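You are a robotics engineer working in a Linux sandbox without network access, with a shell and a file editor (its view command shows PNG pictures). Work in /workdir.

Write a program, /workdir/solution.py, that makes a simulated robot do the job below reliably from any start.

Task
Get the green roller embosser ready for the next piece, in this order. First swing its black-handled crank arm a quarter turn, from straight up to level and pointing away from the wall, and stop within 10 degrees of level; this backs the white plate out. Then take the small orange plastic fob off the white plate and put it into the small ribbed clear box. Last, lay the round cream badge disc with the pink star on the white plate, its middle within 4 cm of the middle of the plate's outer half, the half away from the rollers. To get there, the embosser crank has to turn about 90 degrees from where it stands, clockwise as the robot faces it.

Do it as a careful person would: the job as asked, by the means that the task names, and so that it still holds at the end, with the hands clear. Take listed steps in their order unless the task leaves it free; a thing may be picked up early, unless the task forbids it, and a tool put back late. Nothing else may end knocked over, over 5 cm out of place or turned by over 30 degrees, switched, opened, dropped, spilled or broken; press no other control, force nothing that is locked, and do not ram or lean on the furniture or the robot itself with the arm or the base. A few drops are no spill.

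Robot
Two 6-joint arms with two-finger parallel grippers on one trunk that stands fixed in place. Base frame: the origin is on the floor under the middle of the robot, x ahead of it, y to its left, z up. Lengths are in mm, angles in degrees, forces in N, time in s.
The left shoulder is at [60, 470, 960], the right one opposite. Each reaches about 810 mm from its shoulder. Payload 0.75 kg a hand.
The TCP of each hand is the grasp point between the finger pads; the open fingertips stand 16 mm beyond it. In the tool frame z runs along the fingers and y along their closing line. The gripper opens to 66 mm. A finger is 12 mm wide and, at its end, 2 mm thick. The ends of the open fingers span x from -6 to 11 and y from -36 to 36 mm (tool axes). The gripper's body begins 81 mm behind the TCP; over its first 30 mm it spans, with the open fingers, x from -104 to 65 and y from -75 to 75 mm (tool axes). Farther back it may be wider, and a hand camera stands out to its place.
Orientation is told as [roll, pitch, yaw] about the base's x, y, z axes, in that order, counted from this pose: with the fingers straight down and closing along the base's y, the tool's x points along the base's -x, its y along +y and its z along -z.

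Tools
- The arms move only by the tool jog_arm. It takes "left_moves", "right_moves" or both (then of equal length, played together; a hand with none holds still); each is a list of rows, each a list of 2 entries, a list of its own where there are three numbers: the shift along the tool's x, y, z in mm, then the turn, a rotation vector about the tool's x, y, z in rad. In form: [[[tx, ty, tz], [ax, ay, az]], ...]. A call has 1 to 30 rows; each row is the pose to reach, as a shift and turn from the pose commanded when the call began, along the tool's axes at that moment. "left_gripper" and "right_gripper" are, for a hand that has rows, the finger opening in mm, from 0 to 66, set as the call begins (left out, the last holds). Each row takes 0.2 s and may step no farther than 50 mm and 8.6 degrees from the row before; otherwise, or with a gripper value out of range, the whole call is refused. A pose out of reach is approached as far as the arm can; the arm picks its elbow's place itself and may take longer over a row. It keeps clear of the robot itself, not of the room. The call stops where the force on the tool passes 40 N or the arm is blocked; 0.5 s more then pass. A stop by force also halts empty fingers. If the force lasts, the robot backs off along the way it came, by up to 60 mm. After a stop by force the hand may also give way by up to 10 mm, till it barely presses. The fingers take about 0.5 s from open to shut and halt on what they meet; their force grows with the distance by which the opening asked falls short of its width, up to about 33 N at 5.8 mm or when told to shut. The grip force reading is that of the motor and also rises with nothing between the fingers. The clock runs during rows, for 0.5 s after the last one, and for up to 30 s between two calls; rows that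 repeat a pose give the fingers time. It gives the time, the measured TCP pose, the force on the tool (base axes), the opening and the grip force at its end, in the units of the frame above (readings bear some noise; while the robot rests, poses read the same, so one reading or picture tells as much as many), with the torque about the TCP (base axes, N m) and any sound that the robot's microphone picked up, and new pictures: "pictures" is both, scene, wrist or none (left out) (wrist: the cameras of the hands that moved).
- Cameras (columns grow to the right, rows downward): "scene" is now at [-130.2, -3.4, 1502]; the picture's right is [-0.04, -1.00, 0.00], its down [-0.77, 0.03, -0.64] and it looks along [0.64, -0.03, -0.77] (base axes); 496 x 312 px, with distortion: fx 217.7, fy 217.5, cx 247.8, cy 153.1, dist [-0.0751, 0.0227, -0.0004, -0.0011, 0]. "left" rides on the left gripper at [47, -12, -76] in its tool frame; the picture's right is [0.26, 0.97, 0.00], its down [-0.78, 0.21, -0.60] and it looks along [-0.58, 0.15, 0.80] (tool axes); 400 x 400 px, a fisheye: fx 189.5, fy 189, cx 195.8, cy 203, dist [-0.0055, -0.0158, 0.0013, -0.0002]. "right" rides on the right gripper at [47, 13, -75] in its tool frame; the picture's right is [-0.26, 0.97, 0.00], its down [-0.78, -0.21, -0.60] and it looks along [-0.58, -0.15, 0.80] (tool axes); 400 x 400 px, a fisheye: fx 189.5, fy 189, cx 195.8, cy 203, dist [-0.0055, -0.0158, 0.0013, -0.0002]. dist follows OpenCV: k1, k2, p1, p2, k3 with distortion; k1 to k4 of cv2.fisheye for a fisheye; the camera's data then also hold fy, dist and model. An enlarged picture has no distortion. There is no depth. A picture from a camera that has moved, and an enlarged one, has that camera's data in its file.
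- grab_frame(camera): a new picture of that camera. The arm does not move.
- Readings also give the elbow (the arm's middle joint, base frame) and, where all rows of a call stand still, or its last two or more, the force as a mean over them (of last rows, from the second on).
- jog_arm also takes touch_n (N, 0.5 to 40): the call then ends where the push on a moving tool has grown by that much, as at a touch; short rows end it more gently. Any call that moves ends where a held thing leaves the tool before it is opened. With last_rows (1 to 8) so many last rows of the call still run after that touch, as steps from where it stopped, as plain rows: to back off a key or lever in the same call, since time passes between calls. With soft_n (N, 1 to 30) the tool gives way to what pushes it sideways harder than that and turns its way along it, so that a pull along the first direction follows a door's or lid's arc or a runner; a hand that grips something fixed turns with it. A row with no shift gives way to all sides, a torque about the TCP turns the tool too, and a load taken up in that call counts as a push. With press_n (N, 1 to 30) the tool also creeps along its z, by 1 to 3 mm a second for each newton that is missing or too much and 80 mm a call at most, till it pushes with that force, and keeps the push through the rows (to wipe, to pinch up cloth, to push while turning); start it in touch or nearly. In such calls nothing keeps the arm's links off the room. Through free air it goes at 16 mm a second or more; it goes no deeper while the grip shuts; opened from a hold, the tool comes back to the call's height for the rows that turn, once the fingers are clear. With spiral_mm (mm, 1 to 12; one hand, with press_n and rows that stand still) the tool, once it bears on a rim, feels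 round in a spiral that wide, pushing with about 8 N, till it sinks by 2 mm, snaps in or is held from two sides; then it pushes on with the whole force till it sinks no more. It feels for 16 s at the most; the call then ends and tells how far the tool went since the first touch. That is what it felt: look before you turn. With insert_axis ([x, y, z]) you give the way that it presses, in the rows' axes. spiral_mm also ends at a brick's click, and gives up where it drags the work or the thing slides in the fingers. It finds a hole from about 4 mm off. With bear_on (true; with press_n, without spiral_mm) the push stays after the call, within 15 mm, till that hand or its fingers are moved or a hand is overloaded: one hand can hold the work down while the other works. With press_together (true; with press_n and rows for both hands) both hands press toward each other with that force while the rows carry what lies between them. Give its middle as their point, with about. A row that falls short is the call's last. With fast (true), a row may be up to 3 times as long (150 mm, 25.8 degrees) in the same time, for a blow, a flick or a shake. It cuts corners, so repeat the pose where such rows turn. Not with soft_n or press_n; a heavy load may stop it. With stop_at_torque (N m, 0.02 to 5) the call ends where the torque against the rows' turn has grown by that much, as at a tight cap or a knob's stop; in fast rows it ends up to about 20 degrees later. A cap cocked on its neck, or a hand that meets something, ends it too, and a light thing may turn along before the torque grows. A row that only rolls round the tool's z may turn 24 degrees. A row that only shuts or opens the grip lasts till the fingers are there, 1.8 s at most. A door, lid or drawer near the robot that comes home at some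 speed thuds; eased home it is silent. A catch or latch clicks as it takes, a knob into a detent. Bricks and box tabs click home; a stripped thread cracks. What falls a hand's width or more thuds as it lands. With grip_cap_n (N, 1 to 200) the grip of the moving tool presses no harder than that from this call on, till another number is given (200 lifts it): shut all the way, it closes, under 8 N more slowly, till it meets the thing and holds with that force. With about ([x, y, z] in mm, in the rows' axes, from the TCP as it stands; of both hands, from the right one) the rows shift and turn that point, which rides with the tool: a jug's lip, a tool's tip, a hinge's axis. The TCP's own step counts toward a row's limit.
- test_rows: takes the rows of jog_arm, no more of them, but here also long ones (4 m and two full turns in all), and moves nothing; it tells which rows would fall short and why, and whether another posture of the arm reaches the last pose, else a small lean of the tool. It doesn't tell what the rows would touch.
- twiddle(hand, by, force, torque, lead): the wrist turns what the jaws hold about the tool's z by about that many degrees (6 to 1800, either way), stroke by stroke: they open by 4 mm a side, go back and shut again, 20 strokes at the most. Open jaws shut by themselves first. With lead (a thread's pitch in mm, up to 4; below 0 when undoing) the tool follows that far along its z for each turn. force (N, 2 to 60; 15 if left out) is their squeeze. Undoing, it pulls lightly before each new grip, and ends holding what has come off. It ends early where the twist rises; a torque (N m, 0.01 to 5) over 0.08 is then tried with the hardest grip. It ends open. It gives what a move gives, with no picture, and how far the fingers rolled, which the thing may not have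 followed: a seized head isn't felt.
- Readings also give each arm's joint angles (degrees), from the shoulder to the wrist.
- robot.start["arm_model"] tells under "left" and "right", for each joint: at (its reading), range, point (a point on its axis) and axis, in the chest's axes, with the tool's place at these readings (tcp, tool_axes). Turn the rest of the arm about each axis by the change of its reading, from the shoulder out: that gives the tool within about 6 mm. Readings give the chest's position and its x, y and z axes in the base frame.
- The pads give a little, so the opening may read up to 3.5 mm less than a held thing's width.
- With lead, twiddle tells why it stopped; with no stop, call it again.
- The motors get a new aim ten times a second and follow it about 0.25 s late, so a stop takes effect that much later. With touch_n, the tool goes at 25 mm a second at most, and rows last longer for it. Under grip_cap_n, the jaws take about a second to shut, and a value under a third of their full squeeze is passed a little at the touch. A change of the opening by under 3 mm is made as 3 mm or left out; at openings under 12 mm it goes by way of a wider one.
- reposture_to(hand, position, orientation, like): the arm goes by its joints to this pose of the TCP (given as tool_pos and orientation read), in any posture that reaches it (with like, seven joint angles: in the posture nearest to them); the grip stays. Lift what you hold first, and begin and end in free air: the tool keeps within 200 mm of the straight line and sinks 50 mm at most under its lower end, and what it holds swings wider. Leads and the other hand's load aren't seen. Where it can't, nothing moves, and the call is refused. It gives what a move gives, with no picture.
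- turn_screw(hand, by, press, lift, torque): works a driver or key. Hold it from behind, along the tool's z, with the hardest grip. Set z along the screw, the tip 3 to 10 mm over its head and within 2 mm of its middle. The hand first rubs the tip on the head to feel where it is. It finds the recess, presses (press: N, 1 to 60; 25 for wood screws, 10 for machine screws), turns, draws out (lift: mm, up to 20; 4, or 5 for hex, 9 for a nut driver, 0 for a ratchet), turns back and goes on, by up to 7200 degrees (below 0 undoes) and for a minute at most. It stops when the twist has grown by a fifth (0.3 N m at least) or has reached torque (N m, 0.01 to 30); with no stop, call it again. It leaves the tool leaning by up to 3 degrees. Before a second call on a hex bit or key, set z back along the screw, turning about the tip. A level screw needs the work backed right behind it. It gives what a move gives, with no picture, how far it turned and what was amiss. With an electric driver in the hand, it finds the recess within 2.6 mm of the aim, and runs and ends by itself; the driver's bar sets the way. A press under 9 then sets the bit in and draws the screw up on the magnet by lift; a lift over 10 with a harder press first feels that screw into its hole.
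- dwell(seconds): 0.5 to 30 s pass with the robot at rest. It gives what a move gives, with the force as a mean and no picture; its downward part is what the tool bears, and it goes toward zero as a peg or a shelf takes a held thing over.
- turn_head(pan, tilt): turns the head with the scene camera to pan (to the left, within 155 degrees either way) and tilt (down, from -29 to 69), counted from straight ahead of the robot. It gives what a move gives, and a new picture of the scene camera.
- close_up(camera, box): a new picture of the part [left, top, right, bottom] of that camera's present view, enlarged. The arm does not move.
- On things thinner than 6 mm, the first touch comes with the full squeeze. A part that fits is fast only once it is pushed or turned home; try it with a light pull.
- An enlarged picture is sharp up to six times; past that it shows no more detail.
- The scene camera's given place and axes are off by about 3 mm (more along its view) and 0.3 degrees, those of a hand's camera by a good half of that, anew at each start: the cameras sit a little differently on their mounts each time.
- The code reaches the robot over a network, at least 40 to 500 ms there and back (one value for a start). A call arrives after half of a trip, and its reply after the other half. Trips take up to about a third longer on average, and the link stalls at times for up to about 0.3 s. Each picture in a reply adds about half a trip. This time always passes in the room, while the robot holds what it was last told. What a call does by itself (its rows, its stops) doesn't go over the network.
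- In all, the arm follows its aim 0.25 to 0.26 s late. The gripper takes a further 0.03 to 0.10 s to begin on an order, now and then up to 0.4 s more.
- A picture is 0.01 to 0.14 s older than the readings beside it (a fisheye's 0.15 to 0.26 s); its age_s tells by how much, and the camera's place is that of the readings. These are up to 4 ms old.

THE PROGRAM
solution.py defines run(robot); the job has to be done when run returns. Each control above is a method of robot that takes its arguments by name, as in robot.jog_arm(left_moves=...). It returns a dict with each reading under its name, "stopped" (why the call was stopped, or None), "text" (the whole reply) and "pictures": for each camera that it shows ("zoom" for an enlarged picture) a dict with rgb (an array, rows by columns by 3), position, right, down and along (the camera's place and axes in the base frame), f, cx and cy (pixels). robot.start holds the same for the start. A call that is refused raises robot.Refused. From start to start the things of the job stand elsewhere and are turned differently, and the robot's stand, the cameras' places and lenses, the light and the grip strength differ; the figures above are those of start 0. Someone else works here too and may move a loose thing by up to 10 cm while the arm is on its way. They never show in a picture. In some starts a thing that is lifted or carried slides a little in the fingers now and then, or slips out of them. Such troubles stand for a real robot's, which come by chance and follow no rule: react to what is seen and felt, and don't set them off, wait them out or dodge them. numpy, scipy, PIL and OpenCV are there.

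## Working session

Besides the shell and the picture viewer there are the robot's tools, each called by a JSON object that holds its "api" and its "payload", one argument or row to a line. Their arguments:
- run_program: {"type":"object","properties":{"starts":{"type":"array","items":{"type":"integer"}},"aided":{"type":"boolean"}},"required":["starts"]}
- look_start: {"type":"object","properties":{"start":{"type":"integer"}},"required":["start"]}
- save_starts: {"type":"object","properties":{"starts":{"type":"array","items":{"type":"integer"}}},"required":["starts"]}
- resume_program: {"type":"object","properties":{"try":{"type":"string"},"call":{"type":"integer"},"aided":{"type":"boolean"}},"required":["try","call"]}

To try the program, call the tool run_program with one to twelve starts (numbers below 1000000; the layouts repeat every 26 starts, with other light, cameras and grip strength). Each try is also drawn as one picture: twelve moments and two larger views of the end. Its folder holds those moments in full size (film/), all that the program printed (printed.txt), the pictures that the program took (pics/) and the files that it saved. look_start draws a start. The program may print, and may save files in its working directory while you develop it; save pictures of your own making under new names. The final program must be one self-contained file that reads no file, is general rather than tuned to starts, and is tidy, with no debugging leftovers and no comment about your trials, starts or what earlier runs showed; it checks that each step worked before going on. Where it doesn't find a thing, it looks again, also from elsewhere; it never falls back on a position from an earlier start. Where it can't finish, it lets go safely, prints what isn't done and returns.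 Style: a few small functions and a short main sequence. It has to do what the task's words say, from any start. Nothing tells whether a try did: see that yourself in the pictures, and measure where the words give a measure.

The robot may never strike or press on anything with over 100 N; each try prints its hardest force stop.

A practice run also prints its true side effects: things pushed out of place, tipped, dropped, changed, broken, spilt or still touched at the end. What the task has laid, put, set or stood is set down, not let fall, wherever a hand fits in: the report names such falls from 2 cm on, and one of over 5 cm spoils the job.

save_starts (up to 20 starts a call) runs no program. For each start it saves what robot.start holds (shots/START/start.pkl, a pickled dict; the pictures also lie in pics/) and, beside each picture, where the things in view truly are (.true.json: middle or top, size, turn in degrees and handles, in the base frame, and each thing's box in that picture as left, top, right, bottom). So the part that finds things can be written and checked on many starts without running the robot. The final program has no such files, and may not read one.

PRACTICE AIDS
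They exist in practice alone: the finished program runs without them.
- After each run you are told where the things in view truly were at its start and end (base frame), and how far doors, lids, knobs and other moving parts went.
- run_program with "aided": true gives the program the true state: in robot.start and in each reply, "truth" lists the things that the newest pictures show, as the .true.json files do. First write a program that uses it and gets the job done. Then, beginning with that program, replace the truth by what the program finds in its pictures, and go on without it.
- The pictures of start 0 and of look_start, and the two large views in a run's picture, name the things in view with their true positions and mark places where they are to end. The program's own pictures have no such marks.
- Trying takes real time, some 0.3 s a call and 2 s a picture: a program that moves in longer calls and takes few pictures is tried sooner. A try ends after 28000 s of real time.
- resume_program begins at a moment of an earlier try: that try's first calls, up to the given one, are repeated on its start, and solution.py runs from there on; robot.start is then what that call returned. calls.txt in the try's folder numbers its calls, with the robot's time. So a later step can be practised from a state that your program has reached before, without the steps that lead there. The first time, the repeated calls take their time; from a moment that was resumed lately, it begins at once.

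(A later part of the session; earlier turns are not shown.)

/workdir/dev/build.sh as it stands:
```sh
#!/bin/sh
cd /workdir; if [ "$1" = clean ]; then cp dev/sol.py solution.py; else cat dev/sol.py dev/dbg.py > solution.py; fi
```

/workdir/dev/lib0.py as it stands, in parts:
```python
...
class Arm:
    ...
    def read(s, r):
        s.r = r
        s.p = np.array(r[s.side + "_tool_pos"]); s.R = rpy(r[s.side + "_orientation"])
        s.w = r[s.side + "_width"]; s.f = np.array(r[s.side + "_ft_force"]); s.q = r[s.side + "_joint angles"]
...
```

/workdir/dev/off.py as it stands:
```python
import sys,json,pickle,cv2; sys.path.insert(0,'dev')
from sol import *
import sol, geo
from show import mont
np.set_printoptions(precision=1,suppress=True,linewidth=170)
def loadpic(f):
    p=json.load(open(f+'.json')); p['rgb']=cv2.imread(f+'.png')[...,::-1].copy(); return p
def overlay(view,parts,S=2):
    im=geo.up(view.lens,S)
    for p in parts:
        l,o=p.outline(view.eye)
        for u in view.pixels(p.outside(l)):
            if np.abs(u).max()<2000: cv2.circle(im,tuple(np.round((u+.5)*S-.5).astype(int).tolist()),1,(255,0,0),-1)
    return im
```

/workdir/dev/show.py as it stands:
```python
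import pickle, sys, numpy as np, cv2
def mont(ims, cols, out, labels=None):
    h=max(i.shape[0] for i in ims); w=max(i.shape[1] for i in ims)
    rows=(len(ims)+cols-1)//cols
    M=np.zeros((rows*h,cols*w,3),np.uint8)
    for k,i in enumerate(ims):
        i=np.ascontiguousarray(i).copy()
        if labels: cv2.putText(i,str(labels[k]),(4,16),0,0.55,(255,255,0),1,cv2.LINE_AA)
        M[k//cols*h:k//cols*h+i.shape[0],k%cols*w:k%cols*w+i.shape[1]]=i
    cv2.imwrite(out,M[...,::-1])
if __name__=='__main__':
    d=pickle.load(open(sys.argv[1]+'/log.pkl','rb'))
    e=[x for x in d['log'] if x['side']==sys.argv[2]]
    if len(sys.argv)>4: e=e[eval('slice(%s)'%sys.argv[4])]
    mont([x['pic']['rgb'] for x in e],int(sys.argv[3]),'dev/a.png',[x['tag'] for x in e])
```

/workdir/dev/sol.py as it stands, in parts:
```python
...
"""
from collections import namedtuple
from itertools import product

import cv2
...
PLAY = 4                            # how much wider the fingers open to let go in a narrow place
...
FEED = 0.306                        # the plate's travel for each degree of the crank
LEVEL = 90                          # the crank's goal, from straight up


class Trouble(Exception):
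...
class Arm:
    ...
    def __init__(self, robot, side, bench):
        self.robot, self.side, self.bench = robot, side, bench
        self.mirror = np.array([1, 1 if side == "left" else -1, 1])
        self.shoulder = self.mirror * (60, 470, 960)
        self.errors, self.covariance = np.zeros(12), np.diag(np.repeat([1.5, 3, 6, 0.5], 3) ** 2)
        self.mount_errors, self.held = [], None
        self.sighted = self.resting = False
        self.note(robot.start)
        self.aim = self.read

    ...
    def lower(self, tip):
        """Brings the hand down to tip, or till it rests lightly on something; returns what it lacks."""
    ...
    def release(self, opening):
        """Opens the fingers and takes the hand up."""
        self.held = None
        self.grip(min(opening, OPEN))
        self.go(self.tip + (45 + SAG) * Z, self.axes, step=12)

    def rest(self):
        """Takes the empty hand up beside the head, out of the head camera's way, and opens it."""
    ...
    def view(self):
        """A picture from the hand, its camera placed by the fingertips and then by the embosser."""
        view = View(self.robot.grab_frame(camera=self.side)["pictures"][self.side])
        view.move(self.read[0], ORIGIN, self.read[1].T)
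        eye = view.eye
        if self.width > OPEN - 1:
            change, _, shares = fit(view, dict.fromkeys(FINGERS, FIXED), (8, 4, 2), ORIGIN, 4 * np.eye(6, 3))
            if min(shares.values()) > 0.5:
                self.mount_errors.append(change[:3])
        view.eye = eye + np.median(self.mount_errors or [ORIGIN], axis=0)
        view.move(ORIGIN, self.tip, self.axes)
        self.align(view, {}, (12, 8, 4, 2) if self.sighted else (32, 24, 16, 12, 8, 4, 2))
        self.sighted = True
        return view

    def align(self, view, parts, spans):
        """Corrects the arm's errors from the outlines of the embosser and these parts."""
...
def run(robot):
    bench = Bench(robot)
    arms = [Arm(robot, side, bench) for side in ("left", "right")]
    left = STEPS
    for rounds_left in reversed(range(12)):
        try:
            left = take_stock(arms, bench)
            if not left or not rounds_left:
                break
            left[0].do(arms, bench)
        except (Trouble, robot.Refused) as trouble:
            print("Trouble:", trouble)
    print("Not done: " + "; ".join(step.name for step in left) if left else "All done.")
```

```bash
cd /workdir && cat dev/dbg.py && cat dev/brief.sh && cat dev/conv.py && ls && ls runs 2>/dev/null | tail -8
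```

```text
# ======== debug tail
import pickle as _pk, time as _tm
np.set_printoptions(precision=1, suppress=True, linewidth=200)
TRUTH = True
_F = open("log.txt", "w"); _P = []; _S = {}
def _log(*a): print(*a, file=_F, flush=True)
class _Rob:
    def __init__(s, r): s.r = r; s.start = r.start; s.Refused = r.Refused; s.n = 0
    def __getattr__(s, k):
        def f(**kw):
            if k == 'jog_arm' and 'truth' in s.start and TRUTH: kw['pictures'] = 'scene'
            rep = getattr(s.r, k)(**kw); s.n += 1; _S["rep"] = rep
            if "t" in rep: _S["t"] = rep["t"]
            for sd in ("left", "right"):
                if sd + "_joint angles" in rep: _S[sd + "q"] = rep[sd + "_joint angles"]
            if rep.get("truth"): _S["truth"] = rep["truth"]
            if rep.get("stopped") or "out of reach" in rep["text"]: _log("   TEXT", rep["text"][:500].replace("\n", " | "))
            return rep
        return f
def _tr():
    if "truth" not in _S: return ""
    o = _S.setdefault("o", np.array(next((t for t in _S["truth"] if t["name"] == "embosser crank"), {"pivot": [0, 0, 0]})["pivot"]) - [90, 0, 125])
    out = []
    for t in _S["truth"]:
        if t["name"][:3] in ("pre", "rib", "pri"): out.append(f"{t['name'][:3]}{np.array(t['centre']) - o}y{t['yaw']:.0f}t{t['tilt']}")
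        if t["name"] == "embosser crank": out.append(f"crank {180 - t['now']:.1f}")
    new = [x for x in out if x not in _S.get("old", [])]; _S["old"] = out
    return " TRUE " + " ".join(new) if new else ""
def _wrap(owner, name, after=None, before=None):
    old = owner[name] if isinstance(owner, dict) else getattr(owner, name)
    def new(*a, **k):
        if before: before(*a, **k)
        try: r = old(*a, **k)
        except Trouble as e:
            _log("!!", name, e); raise
        if after: after(r, *a, **k)
        return r
    if isinstance(owner, dict): owner[name] = new
    else: setattr(owner, name, new)
def _sent(r, arm, aims, *a, **k):
    rep = _S["rep"]
    _log(f"  #{arm.robot.n} t{_S['t']:.0f} {arm.side[0]} tip{arm.tip} lag{arm.read[0] - arm.aim[0]} w{arm.width} f{np.array(rep[arm.side + '_ft_force'])} s{np.linalg.norm(arm.stretch(*arm.read)):.0f}" + (_tr() if TRUTH else ""))
def _e(arm): return arm.effects(*arm.read) @ arm.errors
def _pre(arm):
    _S['e0'] = _e(arm)
    b = arm.bench
    _S["pre"] = dict(side=arm.side, read=arm.read, errors=arm.errors, cov=arm.covariance, sighted=arm.sighted, width=arm.width, held=arm.held and arm.held.thing.name, mount=list(arm.mount_errors), frame=b.frame.pose.copy(), q=_S.get(arm.side + "q"),
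                     poses={k: getattr(b, k).pose.copy() for k in ("plate", "handle", "fob", "box", "badge")})
def _viewed(v, arm):
    _S["view"] = v; _S["arm"] = arm; _keep(f"{arm.robot.n} view", v, arm.bench)
def _keep(tag, v, b):
    _P.append(dict(tag=tag, pic=v.lens, eye=v.eye, axes=v.axes, poses={k: getattr(b, k).pose.copy() for k in ("plate", "handle", "fob", "box", "badge")}, shape=b.fob.corners, tilts={k: getattr(b, k).tilt.copy() for k in ("fob", "badge")}, truth=_S.get("truth"), pre=None if "survey" in tag else _S.get("pre"), post=None if "survey" in tag else (_e(_S["arm"])[:3], turn(_e(_S["arm"])[3:]))))
def _looked(r, arm, t):
    _P.pop(); _keep(f"{arm.robot.n} {t.name}", _S["view"], arm.bench)
    if t.name == "box": _keep(f"{arm.robot.n} survey", _S["zoom"], arm.bench)
    _log(f"  #{arm.robot.n} LOOK {t.name}{t.pose}{_tl(t)} sc{_S['zoom' if t.name == 'box' else 'view'].shows(t)[0]:.2f} tip{arm.tip} e{_e(arm)} d{_e(arm) - _S['e0']}" + _tr())
def _tl(t): return ('' if t.high[2] < 20 or t.name != 'fob' else f'STAND{t.high[2]:.0f}') + _tl2(t)
def _tl2(t): return '' if t.tilt[2, 2] > 0.9999 else f'TILT{turn_between(np.eye(3), t.tilt)}'
def _closed(r, b): _S["zoom"] = r[0]
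def _surveyed(r, b):
    _keep(f"{b.robot.n} survey", _S["zoom"], b)
    _log(f"#{b.robot.n} SURVEY frame{b.frame.pose} crank {b.handle.pose[3]:.1f} plate {b.plate.pose[1]:.1f}", *[f"{t.name}{t.pose}{_tl(t)}{_S['zoom'].shows(t)[0]:.2f}" if t.seen else t.name + " unseen" for t in (b.fob, b.box, b.badge)], _tr())
def _homed(c, arm, t, *a): _log(f"  HOMED {t.name} cost {c.cost:.1f} lean {np.degrees(np.arcsin(c.axes[2, 0])) * -1:.0f} heading {np.degrees(np.arctan2(-c.axes[0, 1] * 1, c.axes[1, 1])):.0f} tip{c.tip}")
_wrap(Arm, "send", _sent); _wrap(Arm, "view", _viewed, _pre); _wrap(Arm, "look", _looked); _wrap(Bench, "close_up", _closed); _wrap(Bench, "survey", _surveyed)
_wrap(globals(), "home_in", _homed)
for _n in ("take_handle", "swing_handle", "put_back", "pick", "land", "overview", "lower_into_box"):
    _wrap(globals(), _n, before=lambda *a, _n=_n, **k: _log(_n.upper()))
for _n in ("glide", "release"):
    _wrap(Arm, _n, before=lambda *a, _n=_n, **k: _log(_n.upper()))
_run = run
def run(robot):
    try: _run(_Rob(robot))
    finally:
        _pk.dump(_P, open("views.pkl", "wb")); _log("END", _S.get("t"), "cpu", _tm.process_time())
#!/bin/sh
# brief.sh run from-pattern nlines
awk "/$2/{p=1} p" runs/$1/log.txt | egrep 'TESTDROP|SURVEY|LOOK|HOMED|!! (pick|carry|send)|TRUE [a-z]|LAND' | sed 's/ e\[.*d\[[^]]*\]//; s/frame\[[^]]*\]//; s/lag\[[^]]*\]//; s/badge\[ -[89][^ ]* [^]]*\][0-9.]*//; s/ f\[[^]]*\]//; s/  */ /g' | cut -c1-190 | head -$3
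import sys,pickle,glob,time,numpy as np
from off import *
rng=np.random.default_rng(int(sys.argv[1])); runs=sorted(glob.glob('runs/01[4-8]_*/views.pkl'))[int(sys.argv[1])::2]
class R:
    start={f'{s}_{k}':v for s in('left','right') for k,v in(('tool_pos',[300,0,1200]),('orientation',[0,0,0]),('width',66),('ft_force',[0,0,0]))}
    def grab_frame(s,camera): return {'pictures':{camera:s.pic}}
res=[]; nat=[]
_fit=sol.fit; last={}
def f2(*a,**k): last['r']=_fit(*a,**k); return last['r']
sol.fit=f2
for f in runs:
    for p in pickle.load(open(f,'rb')):
        pre=p['pre']
        if not pre or pre['sighted']: continue
        r=R(); b=sol.Bench(r); b.frame.pose=pre['frame']; b.located=True
        for k,q in pre['poses'].items(): getattr(b,k).pose=q.copy()
        nat.append((np.linalg.norm(p['post'][0]),np.linalg.norm(turn_between(np.eye(3),p['post'][1]))))
        true_tip=b.frame.inside(pre['read'][0])+p['post'][0]; true_ax=p['post'][1]@b.frame.axes.T@pre['read'][1]
        for size in (0,6,6,9,9,12,12):
            a=sol.Arm(r,pre['side'],b); r.pic=p['pic']; a.read=pre['read']; a.width=pre['width']
            if size:
                E=a.effects(*a.read); want=np.r_[unit(rng.normal(size=3))*size*2.5,unit(rng.normal(size=3))*size]
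                have=np.r_[p['post'][0],turn_between(np.eye(3),p['post'][1])]
                a.errors=np.r_[np.zeros(6),have-want]
            a.view(); sh=last['r'].shares
            res.append((size,np.linalg.norm(a.tip-true_tip),np.linalg.norm(turn_between(a.axes,true_ax)),sh[sol.BASE],sh[sol.HOUSING]))
res=np.array(res); print('natural errors max',np.max(nat,0),'median',np.median(nat,0),len(nat))
for s in (0,6,9,12):
    q=res[res[:,0]==s]; ok=(q[:,1]<8)&(q[:,2]<2)
    print(s,ok.sum(),'/',len(q),'good shares min',np.round(q[ok,3:].min(0)*100),'bad',np.round(q[~ok,1:]*[1,1,100,100]).astype(int).tolist()[:8])
dev
log.txt
pics
runs
shots
solution.py
start0
017_start19
017_start20
018_start18
018_start19
018_start20
018_start21
018_start22
018_start23
```

```bash
cd /workdir/dev && cp sol.py sol_v6.py && python3 - <<'E'
s=open('sol.py').read()
def rep(a,b):
    global s
    assert s.count(a)==1,(a,s.count(a))
    s=s.replace(a,b)
rep("""        self.errors, self.covariance = np.zeros(12), np.diag(np.repeat([1.5, 3, 6, 0.5], 3) ** 2)
""","""        self.errors, self.covariance = np.zeros(12), ERROR_SPREAD
""")
rep("""LEVEL = 90                          # the crank's goal, from straight up
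""","""LEVEL = 90                          # the crank's goal, from straight up
ERROR_SPREAD = np.diag(np.repeat([1.5, 3, 6, 0.5], 3) ** 2)   # of an arm's errors, before it has looked
""")
rep("""        self.align(view, {}, (12, 8, 4, 2) if self.sighted else (32, 24, 16, 12, 8, 4, 2))
        self.sighted = True
        return view
""","""        for _ in range(0 if self.sighted else 2):
            self.align(view, {}, (32, 24, 16, 12, 8, 4))
            self.covariance = ERROR_SPREAD
        self.align(view, {}, (12, 8, 4, 2))
        self.sighted = True
        return view
""")
open('sol.py','w').write(s)
E
cd /workdir; cat dev/off.py | head -20; (cd /workdir && python3 dev/conv.py 0 > /tmp/c0.txt 2>&1 & python3 dev/conv.py 1 > /tmp/c1.txt 2>&1; wait); cat /tmp/c0.txt /tmp/c1.txt
```

```text
import sys,json,pickle,cv2; sys.path.insert(0,'dev')
from sol import *
import sol, geo
from show import mont
np.set_printoptions(precision=1,suppress=True,linewidth=170)
def loadpic(f):
    p=json.load(open(f+'.json')); p['rgb']=cv2.imread(f+'.png')[...,::-1].copy(); return p
def overlay(view,parts,S=2):
    im=geo.up(view.lens,S)
    for p in parts:
        l,o=p.outline(view.eye)
        for u in view.pixels(p.outside(l)):
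            if np.abs(u).max()<2000: cv2.circle(im,tuple(np.round((u+.5)*S-.5).astype(int).tolist()),1,(255,0,0),-1)
    return im
natural errors max [15.1  5.6] median [9.6 3.6] 16
0 16 / 16 good shares min [48. 34.] bad []
6 29 / 32 good shares min [44. 34.] bad [[10, 2, 45, 40], [8, 2, 47, 44], [10, 2, 54, 44]]
9 18 / 32 good shares min [46. 36.] bad [[16, 4, 45, 40], [23, 5, 61, 37], [10, 2, 44, 40], [12, 3, 59, 49], [13, 3, 51, 38], [9, 2, 49, 39], [14, 3, 48, 32], [12, 3, 47, 41]]
12 11 / 32 good shares min [46. 42.] bad [[18, 4, 42, 37], [9, 2, 57, 49], [16, 3, 53, 38], [18, 4, 57, 20], [9, 2, 57, 33], [25, 6, 50, 35], [10, 2, 51, 41], [9, 2, 51, 35]]
natural errors max [20.9  7. ] median [8.5 3.7] 17
0 17 / 17 good shares min [45. 34.] bad []
6 31 / 34 good shares min [45. 35.] bad [[9, 2, 47, 40], [8, 2, 54, 45], [13, 3, 45, 41]]
9 17 / 34 good shares min [45. 34.] bad [[11, 3, 59, 49], [12, 2, 45, 37], [11, 2, 45, 38], [8, 2, 58, 40], [15, 4, 47, 28], [10, 2, 57, 40], [15, 3, 46, 39], [10, 2, 49, 43]]
12 10 / 34 good shares min [48. 39.] bad [[29, 8, 32, 28], [27, 6, 55, 36], [12, 3, 61, 42], [23, 5, 43, 35], [9, 2, 45, 38], [27, 7, 34, 34], [21, 5, 33, 41], [12, 3, 55, 52]]
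```

```bash
cd /workdir/dev && python3 - <<'E'
s=open('sol.py').read()
def rep(a,b):
    global s
    assert s.count(a)==1,(a,s.count(a))
    s=s.replace(a,b)
rep("""        for _ in range(0 if self.sighted else 2):
            self.align(view, {}, (32, 24, 16, 12, 8, 4))
            self.covariance = ERROR_SPREAD
        self.align(view, {}, (12, 8, 4, 2))
        self.sighted = True
        return view
""","""        if self.sighted:
            self.align(view, {}, (12, 8, 4, 2))
        else:
            self.sight(view)
        return view

    def sight(self, view):
        \"\"\"Finds the arm's errors afresh, in several passes because they may be large.\"\"\"
        for _ in range(3):
            self.covariance = ERROR_SPREAD
            self.align(view, {}, (32, 24, 16, 12, 8, 4, 2))
        self.sighted = True
""")
rep("from collections import namedtuple\n","from collections import namedtuple\nfrom contextlib import suppress\n")
rep('''def run(robot):
''','''def give_up(arm):
    """Sets down whatever is still held where the hand is, and takes the hand away."""
    mishaps = Trouble, arm.robot.Refused
    with suppress(*mishaps):
        if arm.held:
            arm.lower(arm.tip * (1, 1, 0))
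    with suppress(*mishaps):
        if arm.held:
            arm.release(arm.width + PLAY)
        arm.rest()


def run(robot):
''')
rep('''            print("Trouble:", trouble)
    print("Not done: " + "; ".join(step.name for step in left) if left else "All done.")''','''            print("Trouble:", trouble)
            for arm in arms:
                arm.sighted = False
    for arm in arms:
        give_up(arm)
    print("Not done: " + "; ".join(step.name for step in left) if left else "All done.")''')
s=s.replace("def give_up(arm)","def stand_clear(arm)").replace("give_up(arm)","stand_clear(arm)")
open('sol.py','w').write(s)
E
cd /workdir; (python3 dev/conv.py 0 > /tmp/c0.txt 2>&1 & python3 dev/conv.py 1 > /tmp/c1.txt 2>&1; wait); cut -c1-150 /tmp/c0.txt /tmp/c1.txt; sh dev/build.sh; tail -5 solution.py; python3 -m pyflakes dev/sol.py 2>&1 | head
```

```text
natural errors max [15.1  5.6] median [9.6 3.6] 16
0 16 / 16 good shares min [48. 36.] bad []
6 31 / 32 good shares min [45. 33.] bad [[9, 2, 45, 40]]
9 21 / 32 good shares min [45. 36.] bad [[14, 3, 46, 41], [26, 6, 62, 29], [12, 3, 59, 49], [11, 2, 50, 38], [14, 3, 48, 33], [10, 2, 48, 41], [24, 5,
12 12 / 32 good shares min [50. 36.] bad [[19, 4, 42, 38], [13, 3, 48, 35], [13, 3, 57, 40], [16, 4, 57, 21], [8, 2, 57, 35], [25, 6, 49, 35], [9, 2, 
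natural errors max [20.9  7. ] median [8.5 3.7] 17
0 17 / 17 good shares min [45. 34.] bad []
6 32 / 34 good shares min [45. 35.] bad [[9, 2, 46, 40], [10, 2, 51, 37]]
9 21 / 34 good shares min [47. 35.] bad [[8, 2, 57, 51], [10, 2, 45, 38], [9, 2, 45, 37], [11, 3, 46, 31], [8, 2, 57, 41], [13, 3, 45, 40], [9, 2, 53,
12 12 / 34 good shares min [45. 38.] bad [[32, 9, 28, 27], [28, 7, 55, 35], [9, 2, 61, 42], [22, 4, 44, 35], [27, 7, 33, 34], [24, 6, 31, 39], [9, 2, 
_run = run
def run(robot):
    try: _run(_Rob(robot))
    finally:
        _pk.dump(_P, open("views.pkl", "wb")); _log("END", _S.get("t"), "cpu", _tm.process_time())
python3.13: No module named pyflakes
```

{"api": "run_program", "payload": {
  "starts": [40,41,42,43,44,45,46,47,48,49,50,51]
}}

```text
start 40: the program ran to its end; ended at 195 s after 123 calls; force stops 0; side effects: none; picture: runs/019_start40/film.png
truly, at the start (base frame, mm): embosser crank middle [501.0, 300.0, 977.0], turned to 180.0 degrees (shut 0.0, open 720.0); prepaid fob middle [370.0, 195.0, 835.0], turned -90.0 degrees; ribbed clear box middle [440.0, 25.0, 825.0], turned -90.0 degrees; printed badge front middle [280.0, 30.0, 802.0], turned -90.0 degrees; embosser platen top top [370.0, 245.0, 831.0], turned 0.0 degrees; embosser platen middle [370.0, 245.0, 826.0], slid to 55.0 (shut 0.0, open 220.0)
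truly, at the end (base frame, mm): embosser crank middle [501.0, 248.0, 927.0], turned to 92.2 degrees (shut 0.0, open 720.0); prepaid fob middle [440.0, 25.0, 808.0], turned -89.0 degrees; ribbed clear box middle [440.0, 25.0, 825.0], turned -90.0 degrees; printed badge front middle [371.0, 168.0, 833.0], turned -74.0 degrees; embosser platen top top [370.0, 218.0, 831.0], turned 0.0 degrees; embosser roller middle [370.0, 300.0, 853.0], turned to 73.4 degrees (shut 0.0, open 360.0); embosser platen middle [370.0, 218.0, 826.0], slid to 28.2 (shut 0.0, open 220.0)
truly, parts that move: embosser crank turns from 0 (shut) to 720 (open) degrees: 180 at the start, 92.2 to 180.2 on the way, 92.2 at the end; embosser platen slides from 0 (shut) to 220 (open) mm: 55 at the start, 28.2 to 55.1 on the way, 28.2 at the end; embosser roller turns from 0 (shut) to 360 (open) degrees: 73.4 at the start, 73.4 to 73.4 on the way, 73.4 at the end
All done.

start 41: the program ran to its end; ended at 253 s after 146 calls; force stops 0; side effects: none; picture: runs/019_start41/film.png
truly, at the start (base frame, mm): embosser crank middle [501.0, 300.0, 977.0], turned to 180.0 degrees (shut 0.0, open 720.0); prepaid fob middle [370.0, 195.0, 835.0], turned -90.0 degrees; ribbed clear box middle [440.0, 25.0, 825.0], turned -90.0 degrees; printed badge front middle [280.0, 30.0, 802.0], turned -90.0 degrees; embosser platen top top [370.0, 245.0, 831.0], turned 0.0 degrees; embosser platen middle [370.0, 245.0, 826.0], slid to 55.0 (shut 0.0, open 220.0)
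truly, at the end (base frame, mm): embosser crank middle [501.0, 248.0, 928.0], turned to 92.8 degrees (shut 0.0, open 720.0); prepaid fob middle [440.0, 26.0, 808.0], turned -90.0 degrees; ribbed clear box middle [440.0, 25.0, 825.0], turned -90.0 degrees; printed badge front middle [372.0, 164.0, 833.0], turned -53.0 degrees; embosser platen top top [370.0, 218.0, 831.0], turned 0.0 degrees; embosser roller middle [370.0, 300.0, 853.0], turned to 73.9 degrees (shut 0.0, open 360.0); embosser platen middle [370.0, 218.0, 826.0], slid to 28.4 (shut 0.0, open 220.0)
truly, parts that move: embosser crank turns from 0 (shut) to 720 (open) degrees: 180 at the start, 91.7 to 180.3 on the way, 92.8 at the end; embosser platen slides from 0 (shut) to 220 (open) mm: 55 at the start, 28 to 55.1 on the way, 28.4 at the end; embosser roller turns from 0 (shut) to 360 (open) degrees: 73 at the start, 73 to 78.2 on the way, 73.9 at the end
Trouble: the badge slipped out
All done.

start 42: the program ran to its end; ended at 214 s after 126 calls; force stops 0; side effects: none; picture: runs/019_start42/film.png
truly, at the start (base frame, mm): embosser crank middle [501.0, 300.0, 977.0], turned to 180.0 degrees (shut 0.0, open 720.0); prepaid fob middle [370.0, 195.0, 835.0], turned -90.0 degrees; ribbed clear box middle [440.0, 25.0, 825.0], turned -90.0 degrees; printed badge front middle [280.0, 30.0, 802.0], turned -90.0 degrees; embosser platen top top [370.0, 245.0, 831.0], turned 0.0 degrees; glitter shaker middle [510.0, 634.0, 1278.0], turned 8.0 degrees; embosser platen middle [370.0, 245.0, 826.0], slid to 55.0 (shut 0.0, open 220.0); glitter shaker middle [553.0, 634.0, 1278.0], turned 0.0 degrees
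truly, at the end (base frame, mm): embosser crank middle [501.0, 248.0, 927.0], turned to 92.6 degrees (shut 0.0, open 720.0); prepaid fob middle [443.0, 27.0, 808.0], turned -91.0 degrees; ribbed clear box middle [442.0, 26.0, 825.0], turned -91.0 degrees; printed badge front middle [371.0, 168.0, 833.0], turned -75.0 degrees; embosser platen top top [370.0, 218.0, 831.0], turned 0.0 degrees; embosser roller middle [370.0, 300.0, 853.0], turned to 73.7 degrees (shut 0.0, open 360.0); embosser platen middle [370.0, 218.0, 826.0], slid to 28.3 (shut 0.0, open 220.0)
truly, parts that move: embosser crank turns from 0 (shut) to 720 (open) degrees: 180 at the start, 92.6 to 180.5 on the way, 92.6 at the end; embosser platen slides from 0 (shut) to 220 (open) mm: 55 at the start, 28.3 to 55.1 on the way, 28.3 at the end; embosser roller turns from 0 (shut) to 360 (open) degrees: 73.8 at the start, 73.7 to 73.8 on the way, 73.7 at the end
All done.

start 43: the program ran to its end; ended at 300 s after 173 calls; force stops 0; side effects: none; picture: runs/019_start43/film.png
truly, at the start (base frame, mm): embosser crank middle [551.0, 350.0, 977.0], turned to 180.0 degrees (shut 0.0, open 720.0); prepaid fob middle [420.0, 245.0, 835.0], turned -90.0 degrees; ribbed clear box middle [490.0, 75.0, 825.0], turned -90.0 degrees; printed badge front middle [330.0, 80.0, 802.0], turned -90.0 degrees; embosser platen top top [420.0, 295.0, 831.0], turned 0.0 degrees; embosser roller middle [420.0, 350.0, 853.0], turned to 143.2 degrees (shut 0.0, open 360.0); embosser platen middle [420.0, 295.0, 826.0], slid to 55.0 (shut 0.0, open 220.0)
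truly, at the end (base frame, mm): embosser crank middle [551.0, 298.0, 927.0], turned to 92.0 degrees (shut 0.0, open 720.0); prepaid fob middle [491.0, 79.0, 808.0], turned -1.0 degrees; ribbed clear box middle [489.0, 77.0, 825.0], turned -91.0 degrees; printed badge front middle [422.0, 218.0, 833.0], turned -75.0 degrees; embosser platen top top [420.0, 268.0, 831.0], turned 0.0 degrees; embosser roller middle [420.0, 350.0, 853.0], turned to 73.2 degrees (shut 0.0, open 360.0); embosser platen middle [420.0, 268.0, 826.0], slid to 28.1 (shut 0.0, open 220.0); glitter shaker middle [560.0, 684.0, 1278.0], turned 8.0 degrees
truly, parts that move: embosser crank turns from 0 (shut) to 720 (open) degrees: 180 at the start, 92 to 180 on the way, 92 at the end; embosser roller turns from 0 (shut) to 360 (open) degrees: 143.2 at the start, 73.2 to 143.2 on the way, 73.2 at the end; embosser platen slides from 0 (shut) to 220 (open) mm: 55 at the start, 28.1 to 55 on the way, 28.1 at the end
Trouble: the head camera does not see the box
All done.

start 44: the program ran to its end; ended at 175 s after 109 calls; force stops 0; side effects: none; picture: runs/019_start44/film.png
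truly, at the start (base frame, mm): embosser crank middle [501.0, 300.0, 977.0], turned to 180.0 degrees (shut 0.0, open 720.0); prepaid fob middle [370.0, 195.0, 835.0], turned -90.0 degrees; ribbed clear box middle [440.0, 25.0, 825.0], turned -90.0 degrees; printed badge front middle [280.0, 30.0, 802.0], turned -90.0 degrees; embosser platen top top [370.0, 245.0, 831.0], turned 0.0 degrees; glitter shaker middle [510.0, 634.0, 1278.0], turned 8.0 degrees; embosser platen middle [370.0, 245.0, 826.0], slid to 55.0 (shut 0.0, open 220.0); glitter shaker middle [553.0, 634.0, 1278.0], turned 0.0 degrees
truly, at the end (base frame, mm): embosser crank middle [501.0, 248.0, 926.0], turned to 91.4 degrees (shut 0.0, open 720.0); prepaid fob middle [444.0, 26.0, 808.0], turned -91.0 degrees; ribbed clear box middle [441.0, 25.0, 825.0], turned -90.0 degrees; printed badge front middle [372.0, 165.0, 833.0], turned -72.0 degrees; embosser platen top top [370.0, 218.0, 831.0], turned 0.0 degrees; embosser roller middle [370.0, 300.0, 853.0], turned to 72.7 degrees (shut 0.0, open 360.0); embosser platen middle [370.0, 218.0, 826.0], slid to 27.9 (shut 0.0, open 220.0)
truly, parts that move: embosser crank turns from 0 (shut) to 720 (open) degrees: 180 at the start, 91.4 to 180.2 on the way, 91.4 at the end; embosser platen slides from 0 (shut) to 220 (open) mm: 55 at the start, 27.9 to 55.1 on the way, 27.9 at the end; embosser roller turns from 0 (shut) to 360 (open) degrees: 73.1 at the start, 72.7 to 73.1 on the way, 72.7 at the end
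Trouble: the badge slipped out
All done.

start 45: the program ran to its end; ended at 203 s after 124 calls; force stops 0; side effects: none; picture: runs/019_start45/film.png
truly, at the start (base frame, mm): embosser crank middle [501.0, 300.0, 977.0], turned to 180.0 degrees (shut 0.0, open 720.0); prepaid fob middle [370.0, 195.0, 835.0], turned -90.0 degrees; ribbed clear box middle [440.0, 25.0, 825.0], turned -90.0 degrees; printed badge front middle [280.0, 30.0, 802.0], turned -90.0 degrees; embosser platen top top [370.0, 245.0, 831.0], turned 0.0 degrees; glitter shaker middle [510.0, 634.0, 1278.0], turned 8.0 degrees; embosser platen middle [370.0, 245.0, 826.0], slid to 55.0 (shut 0.0, open 220.0); glitter shaker middle [553.0, 634.0, 1278.0], turned 0.0 degrees
truly, at the end (base frame, mm): embosser crank middle [501.0, 248.0, 925.0], turned to 90.5 degrees (shut 0.0, open 720.0); prepaid fob middle [441.0, 24.0, 808.0], turned -90.0 degrees; ribbed clear box middle [440.0, 25.0, 825.0], turned -90.0 degrees; printed badge front middle [370.0, 165.0, 833.0], turned -73.0 degrees; embosser platen top top [370.0, 218.0, 831.0], turned 0.0 degrees; embosser roller middle [370.0, 300.0, 853.0], turned to 72.0 degrees (shut 0.0, open 360.0); embosser platen middle [370.0, 218.0, 826.0], slid to 27.6 (shut 0.0, open 220.0)
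truly, parts that move: embosser crank turns from 0 (shut) to 720 (open) degrees: 180 at the start, 90.5 to 180 on the way, 90.5 at the end; embosser platen slides from 0 (shut) to 220 (open) mm: 55 at the start, 27.6 to 55 on the way, 27.6 at the end; embosser roller turns from 0 (shut) to 360 (open) degrees: 73.2 at the start, 72 to 73.2 on the way, 72 at the end
Trouble: the badge slipped out
Trouble: the badge slipped out
All done.

start 46: the program ran to its end; ended at 178 s after 110 calls; force stops 0; side effects: none; picture: runs/019_start46/film.png
truly, at the start (base frame, mm): embosser crank middle [501.0, 300.0, 977.0], turned to 180.0 degrees (shut 0.0, open 720.0); prepaid fob middle [370.0, 195.0, 835.0], turned -90.0 degrees; ribbed clear box middle [440.0, 25.0, 825.0], turned -90.0 degrees; printed badge front middle [280.0, 30.0, 802.0], turned -90.0 degrees; embosser platen top top [370.0, 245.0, 831.0], turned 0.0 degrees; embosser platen middle [370.0, 245.0, 826.0], slid to 55.0 (shut 0.0, open 220.0)
truly, at the end (base frame, mm): embosser crank middle [501.0, 248.0, 926.0], turned to 91.5 degrees (shut 0.0, open 720.0); prepaid fob middle [439.0, 28.0, 808.0], turned -89.0 degrees; ribbed clear box middle [440.0, 25.0, 825.0], turned -90.0 degrees; printed badge front middle [370.0, 169.0, 833.0], turned -74.0 degrees; embosser platen top top [370.0, 218.0, 831.0], turned 0.0 degrees; embosser roller middle [370.0, 300.0, 853.0], turned to 72.8 degrees (shut 0.0, open 360.0); glitter shaker middle [510.0, 634.0, 1278.0], turned 8.0 degrees; embosser platen middle [370.0, 218.0, 826.0], slid to 28.0 (shut 0.0, open 220.0); glitter shaker middle [553.0, 634.0, 1278.0], turned 0.0 degrees; glitter shaker middle [598.0, 634.0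, 1278.0], turned 3.0 degrees
truly, parts that move: embosser crank turns from 0 (shut) to 720 (open) degrees: 180 at the start, 91.5 to 180 on the way, 91.5 at the end; embosser platen slides from 0 (shut) to 220 (open) mm: 55 at the start, 28 to 55 on the way, 28 at the end; embosser roller turns from 0 (shut) to 360 (open) degrees: 72.9 at the start, 72.8 to 72.9 on the way, 72.8 at the end
All done.

start 47: the program ran to its end; ended at 208 s after 113 calls; force stops 0; side effects: none; picture: runs/019_start47/film.png
truly, at the start (base frame, mm): embosser crank middle [501.0, 200.0, 977.0], turned to 180.0 degrees (shut 0.0, open 720.0); prepaid fob middle [370.0, 95.0, 835.0], turned -90.0 degrees; ribbed clear box middle [440.0, -75.0, 825.0], turned -90.0 degrees; printed badge front middle [280.0, -70.0, 802.0], turned -90.0 degrees; embosser platen top top [370.0, 145.0, 831.0], turned 0.0 degrees; embosser roller middle [370.0, 200.0, 853.0], turned to 143.2 degrees (shut 0.0, open 360.0)
truly, at the end (base frame, mm): embosser crank middle [501.0, 148.0, 926.0], turned to 91.2 degrees (shut 0.0, open 720.0); prepaid fob middle [440.0, -75.0, 808.0], turned -91.0 degrees; ribbed clear box middle [440.0, -75.0, 825.0], turned -90.0 degrees; printed badge front middle [371.0, 69.0, 833.0], turned -103.0 degrees; embosser platen top top [370.0, 118.0, 831.0], turned 0.0 degrees; embosser roller middle [370.0, 200.0, 853.0], turned to 72.6 degrees (shut 0.0, open 360.0); embosser platen middle [370.0, 118.0, 826.0], slid to 27.9 (shut 0.0, open 220.0)
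truly, parts that move: embosser crank turns from 0 (shut) to 720 (open) degrees: 180 at the start, 91.2 to 180.2 on the way, 91.2 at the end; embosser roller turns from 0 (shut) to 360 (open) degrees: 143.2 at the start, 72.6 to 143.2 on the way, 72.6 at the end; embosser platen slides from 0 (shut) to 220 (open) mm: 55 at the start, 27.9 to 55.1 on the way, 27.9 at the end
All done.

start 48: the program ran to its end; ended at 198 s after 113 calls; force stops 0; side effects: none; picture: runs/019_start48/film.png
truly, at the start (base frame, mm): embosser crank middle [501.0, 350.0, 977.0], turned to 180.0 degrees (shut 0.0, open 720.0); prepaid fob middle [370.0, 245.0, 835.0], turned -90.0 degrees; ribbed clear box middle [440.0, 75.0, 825.0], turned -90.0 degrees; printed badge front middle [280.0, 80.0, 802.0], turned -90.0 degrees; embosser platen top top [370.0, 295.0, 831.0], turned 0.0 degrees; embosser platen middle [370.0, 295.0, 826.0], slid to 55.0 (shut 0.0, open 220.0)
truly, at the end (base frame, mm): embosser crank middle [501.0, 298.0, 927.0], turned to 91.7 degrees (shut 0.0, open 720.0); prepaid fob middle [444.0, 78.0, 808.0], turned -89.0 degrees; ribbed clear box middle [441.0, 75.0, 825.0], turned -90.0 degrees; printed badge front middle [371.0, 218.0, 833.0], turned -72.0 degrees; embosser platen top top [370.0, 268.0, 831.0], turned 0.0 degrees; embosser roller middle [370.0, 350.0, 853.0], turned to 73.0 degrees (shut 0.0, open 360.0); embosser platen middle [370.0, 268.0, 826.0], slid to 28.0 (shut 0.0, open 220.0)
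truly, parts that move: embosser crank turns from 0 (shut) to 720 (open) degrees: 180 at the start, 91.7 to 180.9 on the way, 91.7 at the end; embosser platen slides from 0 (shut) to 220 (open) mm: 55 at the start, 28 to 55.3 on the way, 28 at the end; embosser roller turns from 0 (shut) to 360 (open) degrees: 73.2 at the start, 73 to 73.2 on the way, 73 at the end
All done.

start 49: the program ran to its end; ended at 271 s after 156 calls; force stops 0; side effects: none; picture: runs/019_start49/film.png
truly, at the start (base frame, mm): embosser crank middle [501.0, 200.0, 977.0], turned to 180.0 degrees (shut 0.0, open 720.0); prepaid fob middle [370.0, 95.0, 835.0], turned -90.0 degrees; ribbed clear box middle [440.0, -75.0, 825.0], turned -90.0 degrees; printed badge front middle [280.0, -70.0, 802.0], turned -90.0 degrees; embosser platen top top [370.0, 145.0, 831.0], turned 0.0 degrees; glitter shaker middle [510.0, 534.0, 1278.0], turned 8.0 degrees; glitter shaker middle [553.0, 534.0, 1278.0], turned 0.0 degrees; glitter shaker middle [598.0, 534.0, 1278.0], turned 3.0 degrees; taped case of key rings middle [570.0, 605.0, 1310.0], turned 0.0 degrees; glitter shaker middle [641.0, 534.0, 1278.0], turned 13.0 degrees; embosser roller middle [370.0, 200.0, 853.0], turned to 143.2 degrees (shut 0.0, open 360.0); glitter shaker middle [699.0, 532.0, 1278.0], turned 12.0 degrees
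truly, at the end (base frame, mm): embosser crank middle [501.0, 148.0, 926.0], turned to 91.2 degrees (shut 0.0, open 720.0); prepaid fob middle [441.0, -76.0, 808.0], turned -91.0 degrees; ribbed clear box middle [440.0, -75.0, 825.0], turned -90.0 degrees; printed badge front middle [366.0, 70.0, 833.0], turned 26.0 degrees; embosser platen top top [370.0, 118.0, 831.0], turned 0.0 degrees; glitter shaker middle [510.0, 534.0, 1278.0], turned 8.0 degrees; glitter shaker middle [553.0, 534.0, 1278.0], turned 0.0 degrees; glitter shaker middle [598.0, 534.0, 1278.0], turned 3.0 degrees; embosser roller middle [370.0, 200.0, 853.0], turned to 72.6 degrees (shut 0.0, open 360.0); taped case of key rings middle [570.0, 605.0, 1310.0], turned 0.0 degrees; glitter shaker middle [641.0, 534.0, 1278.0], turned 13.0 degrees; embosser platen middle [370.0, 118.0, 826.0], slid to 27.9 (shut 0.0, open 220.0)
truly, parts that move: embosser crank turns from 0 (shut) to 720 (open) degrees: 180 at the start, 91.2 to 180.4 on the way, 91.2 at the end; embosser roller turns from 0 (shut) to 360 (open) degrees: 143.2 at the start, 72.6 to 143.2 on the way, 72.6 at the end; embosser platen slides from 0 (shut) to 220 (open) mm: 55 at the start, 27.9 to 55.1 on the way, 27.9 at the end
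Trouble: the badge slipped out
All done.

start 50: the program ran to its end; ended at 189 s after 109 calls; force stops 0; side effects: none; picture: runs/019_start50/film.png
truly, at the start (base frame, mm): embosser crank middle [501.0, 200.0, 977.0], turned to 180.0 degrees (shut 0.0, open 720.0); prepaid fob middle [370.0, 95.0, 835.0], turned -90.0 degrees; ribbed clear box middle [440.0, -75.0, 825.0], turned -90.0 degrees; printed badge front middle [280.0, -70.0, 802.0], turned -90.0 degrees; embosser platen top top [370.0, 145.0, 831.0], turned 0.0 degrees; glitter shaker middle [510.0, 534.0, 1278.0], turned 8.0 degrees; glitter shaker middle [553.0, 534.0, 1278.0], turned 0.0 degrees; glitter shaker middle [598.0, 534.0, 1278.0], turned 3.0 degrees; taped case of key rings middle [570.0, 605.0, 1310.0], turned 0.0 degrees; glitter shaker middle [641.0, 534.0, 1278.0], turned 13.0 degrees; embosser roller middle [370.0, 200.0, 853.0], turned to 143.2 degrees (shut 0.0, open 360.0); glitter shaker middle [699.0, 532.0, 1278.0], turned 12.0 degrees
truly, at the end (base frame, mm): embosser crank middle [501.0, 148.0, 924.0], turned to 88.8 degrees (shut 0.0, open 720.0); prepaid fob middle [440.0, -76.0, 808.0], turned -93.0 degrees; ribbed clear box middle [440.0, -75.0, 825.0], turned -90.0 degrees; printed badge front middle [371.0, 68.0, 833.0], turned -88.0 degrees; embosser platen top top [370.0, 117.0, 831.0], turned 0.0 degrees; glitter shaker middle [510.0, 534.0, 1278.0], turned 8.0 degrees; glitter shaker middle [553.0, 534.0, 1278.0], turned 0.0 degrees; embosser roller middle [370.0, 200.0, 853.0], turned to 70.7 degrees (shut 0.0, open 360.0); glitter shaker middle [598.0, 534.0, 1278.0], turned 3.0 degrees; taped case of key rings middle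 [570.0, 605.0, 1310.0], turned 0.0 degrees; glitter shaker middle [641.0, 534.0, 1278.0], turned 13.0 degrees; embosser platen middle [370.0, 117.0, 826.0], slid to 27.1 (shut 0.0, open 220.0)
truly, parts that move: embosser crank turns from 0 (shut) to 720 (open) degrees: 180 at the start, 88.8 to 180 on the way, 88.8 at the end; embosser roller turns from 0 (shut) to 360 (open) degrees: 143.2 at the start, 70.7 to 143.2 on the way, 70.7 at the end; embosser platen slides from 0 (shut) to 220 (open) mm: 55 at the start, 27.1 to 55 on the way, 27.1 at the end
All done.

start 51: the program ran to its end; ended at 195 s after 103 calls; force stops 0; side effects: none; picture: runs/019_start51/film.png
truly, at the start (base frame, mm): embosser crank middle [501.0, 350.0, 977.0], turned to 180.0 degrees (shut 0.0, open 720.0); prepaid fob middle [370.0, 245.0, 835.0], turned -90.0 degrees; ribbed clear box middle [440.0, 75.0, 825.0], turned -90.0 degrees; printed badge front middle [280.0, 80.0, 802.0], turned -90.0 degrees; embosser platen top top [370.0, 295.0, 831.0], turned 0.0 degrees; embosser platen middle [370.0, 295.0, 826.0], slid to 55.0 (shut 0.0, open 220.0); glitter shaker middle [553.0, 684.0, 1278.0], turned 0.0 degrees
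truly, at the end (base frame, mm): embosser crank middle [501.0, 298.0, 926.0], turned to 91.3 degrees (shut 0.0, open 720.0); prepaid fob middle [438.0, 79.0, 808.0], turned -90.0 degrees; ribbed clear box middle [440.0, 75.0, 825.0], turned -90.0 degrees; printed badge front middle [372.0, 218.0, 833.0], turned -72.0 degrees; embosser platen top top [370.0, 268.0, 831.0], turned 0.0 degrees; embosser roller middle [370.0, 350.0, 853.0], turned to 72.7 degrees (shut 0.0, open 360.0); embosser platen middle [370.0, 268.0, 826.0], slid to 27.9 (shut 0.0, open 220.0)
truly, parts that move: embosser crank turns from 0 (shut) to 720 (open) degrees: 180 at the start, 91.3 to 180.2 on the way, 91.3 at the end; embosser platen slides from 0 (shut) to 220 (open) mm: 55 at the start, 27.9 to 55.1 on the way, 27.9 at the end; embosser roller turns from 0 (shut) to 360 (open) degrees: 72.7 at the start, 72.7 to 72.7 on the way, 72.7 at the end
All done.
```

```bash
cd /workdir; for s in 41 44 45 49; do echo "=== $s"; grep -n -B9 -A3 '!! send' runs/019_start$s/log.txt | sed 's/ e\[.*d\[[^]]*\]//; s/  */ /g' | cut -c1-260; done
```

```text
=== 41
94- #88 t150 l tip[ -92.7 -264.4 0.1] lag[-0.7 4.1 -6.3] w56.7 f[-4.5 7. 0.3] s490
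95-GLIDE
96- #89 t152 l tip[ -93.7 -260.6 27. ] lag[ -1.8 7.8 -19.3] w56.7 f[-0.9 1.1 -8.1] s496
97- #90 t154 l tip[ -92.1 -265.6 39.2] lag[ -1.1 6.5 -19.7] w56.7 f[-0.7 2.2 -8.2] s502
98- #91 t155 l tip[ -76.8 -247.4 43.8] lag[ -0.7 1.4 -15.4] w56.7 f[ 9.9 -18.9 -2.1] s486
99- TEXT t: 156.7 | left_tool_pos: [302.7, 67.6, 860.5] | left_orientation: [-2.3, -2.5, -53.8] | left_ft_force: [3.0, -3.2, 0.2] | left_mean force: [9.59, -16.75, -2.7] | left_torque: [0.25, 0.25, -0.01] | left_width: 32.5 | left_grip_force: 0.1 | left_joint 
100-RELEASE
101- #93 t158 l tip[ -65.3 -216.9 42.1] lag[-2.2 3.1 -6.5] w60.5 f[-0.9 2. -4.5] s469
102- #94 t161 l tip[ -66.5 -213.9 102.5] lag[ -1.3 3. -12.8] w60.5 f[-1.6 2.7 -8.1] s487
103:!! send the badge slipped out
104-!! glide the badge slipped out
105-!! home_in the badge slipped out
106- #95 t166 l tip[-91.3 80.7 338.6] lag[ 0.7 0.3 -4.3] w65.9 f[ -0.4 -0.9 -10.5] s458
=== 44
106- HOMED plate cost 0.3 lean -0 heading -45 tip[ 0. -131.1 31.6]
107-LAND
108- #101 t161 l tip[ 1.5 -131.9 41. ] lag[-0.6 0.4 -7.5] w56.5 f[ 9.2 -9.9 -1. ] s445
109- #102 t162 l tip[ 0.4 -130.7 38.7] lag[-0.2 0.8 -6.4] w56.5 f[ 9.5 -10.1 -0.4] s443
110- #103 t163 l tip[ 0.1 -130.3 37.3] lag[-0.1 1.6 -5.8] w56.5 f[ 9.4 -8.8 -0.5] s442
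111- TEXT t: 165.6 | left_tool_pos: [372.8, 169.4, 851.4] | left_orientation: [-1.0, 0.1, -45.6] | left_ft_force: [-1.5, 0.7, -1.9] | left_mean force: [6.93, -5.97, 0.45] | left_torque: [-0.22, -0.25, 0.05] | left_width: 21.2 | left_grip_force: 0.0 | left_join
112-RELEASE
113- #105 t167 l tip[ -2.4 -129. 36.9] lag[-2.7 2.6 -6.3] w60.1 f[-4. 3.8 -5.7] s441
114- #106 t170 l tip[ -4.9 -126.4 98.6] lag[ -2.5 2.5 -11.3] w60.1 f[-1.4 1.2 -7.9] s459
115:!! send the badge slipped out
116-!! land the badge slipped out
117- #107 t174 l tip[-95.2 87.9 345.1] lag[-0.3 0.3 -3.9] w65.9 f[ 0.1 -0.2 -9.4] s462
118- #108 t175 l tip[-91.7 81.7 347.3] lag[-4.6 2.9 0.7] w65.9 f[-7.7 5.3 -9.5] s464
=== 45
97- #91 t145 l tip[ -89.8 -265.3 38.4] lag[ -1.2 5.5 -19.8] w56.6 f[ 0.4 0.4 -8.3] s506
98- #92 t147 l tip[ -74.4 -246. 44.4] lag[ -0.7 2.1 -14.6] w56.6 f[ 10.8 -19.5 -3.1] s491
99- #93 t148 l tip[ -61.1 -221. 40. ] lag[ -2. 1.7 -13.8] w56.6 f[ 9. -13.2 -4.6] s478
100- #94 t149 l tip[ -44.2 -198.2 40.6] lag[ -1.3 1.8 -12.3] w56.6 f[ 11.4 -16. -3.6] s469
101- #95 t151 l tip[ -30. -177.1 39.2] lag[ -1.3 1.1 -12.3] w56.6 f[ 11.8 -14.5 -3.6] s459
102- TEXT t: 152.4 | left_tool_pos: [357.7, 150.0, 859.8] | left_orientation: [-3.5, 1.9, -49.7] | left_ft_force: [-1.8, 1.7, -1.8] | left_mean force: [12.24, -13.2, -3.98] | left_torque: [-0.28, -0.2, 0.04] | left_width: 26.2 | left_grip_force: 0.2 | left_joi
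103-RELEASE
104- #97 t154 l tip[ -17.1 -151.9 40.6] lag[-1.6 2.3 -6.2] w60.2 f[-5.4 4.2 -4.7] s453
105- #98 t156 l tip[ -19.6 -148.8 102. ] lag[ -2.5 3.1 -11.5] w60.2 f[-0.1 -0.6 -8.8] s472
106:!! send the badge slipped out
107-!! glide the badge slipped out
108-!! home_in the badge slipped out
109- #99 t160 l tip[-87.2 81.6 341.4] lag[ 1.1 1.6 -5.9] w65.9 f[ 0.8 -1.5 -9.1] s471
--
128- #115 t188 l tip[ -17.2 -157.5 31.4] lag[-1.7 1.4 -7.1] w56.6 f[ 5.1 -6.4 0.6] s452
129-GLIDE
130- #116 t189 l tip[ -19.4 -154.9 32.5] lag[ -3.9 4. -14.1] w56.6 f[ 0. 0. -6.6] s453
131- #117 t190 l tip[ -17.1 -157.8 40.5] lag[ -3.8 3.8 -13.3] w56.6 f[ 0.1 0.5 -9.6] s458
132- #118 t192 l tip[ -7.5 -148.6 43.2] lag[-2.7 -0.1 -9.8] w56.6 f[ 13.8 -13.9 -3. ] s454
133- TEXT t: 193.8 | left_tool_pos: [372.1, 173.9, 858.6] | left_orientation: [-3.7, 1.2, -47.7] | left_ft_force: [-6.1, 6.6, -1.5] | left_mean force: [13.3, -11.81, -3.61] | left_torque: [-0.18, -0.2, 0.06] | left_width: 10.4 | left_grip_force: 0.1 | left_joi
134-RELEASE
135- #120 t196 l tip[ -2.6 -128.6 40.3] lag[-2.3 2.3 -6.7] w61.0 f[ 0.4 0.7 -3.7] s444
136- #121 t198 l tip[ -5.1 -126.5 99.7] lag[ -2.6 2.2 -13.4] w61.0 f[ 0.4 -0.8 -8.4] s463
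137:!! send the badge slipped out
138-!! glide the badge slipped out
139-!! home_in the badge slipped out
140- #122 t202 l tip[-87.5 81.1 339.8] lag[ 0.8 1.2 -7.4] w65.9 f[ 1. -1. -7.5] s469
=== 49
106- #100 t178 l tip[ -35.5 -267.1 16. ] lag[ -1.4 9.5 -32.9] w56.3 f[-0.6 2.9 -7.9] s549
107- #101 t180 l tip[ -31.3 -274.7 45.9] lag[ 0.1 7.5 -28.5] w56.3 f[-3.4 7.2 -8.1] s561
108- #102 t181 l tip[ -29.2 -258.6 44.7] lag[ -0.5 4.2 -25.6] w56.3 f[ 13.5 -24.5 -1.6] s539
109- #103 t183 l tip[ -25.8 -238.3 43. ] lag[ -1.7 3.6 -24.2] w56.3 f[ 12.7 -22.8 -2.7] s525
110- #104 t184 l tip[ -19.4 -220. 42.8] lag[ -0.7 3.8 -23.2] w56.3 f[ 12.7 -21.7 -1.6] s517
111- TEXT t: 186.2 | left_tool_pos: [354.0, 2.9, 860.1] | left_orientation: [-3.0, -15.0, -29.4] | left_ft_force: [1.6, -1.0, 0.7] | left_torque: [0.19, 0.07, 0.01] | left_width: 10.7 | left_grip_force: 0.1 | left_joint angles: [59.6, 36.0, 0.0, 76.4, -6.0, 53
112-RELEASE
113- #106 t188 l tip[ -17.6 -200.5 42.7] lag[-1.4 2.4 -7.2] w60.9 f[-3.1 5.3 -4.8] s508
114- #107 t190 l tip[ -18.4 -196.5 98.2] lag[ -0.8 3.9 -17.5] w60.9 f[-1.1 2.8 -9.2] s523
115:!! send the badge slipped out
116-!! glide the badge slipped out
117-!! home_in the badge slipped out
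118- #108 t196 l tip[-91.5 180.4 339.7] lag[-0.1 2.6 -5.7] w65.8 f[ -0.5 -0.9 -10.1] s461
```

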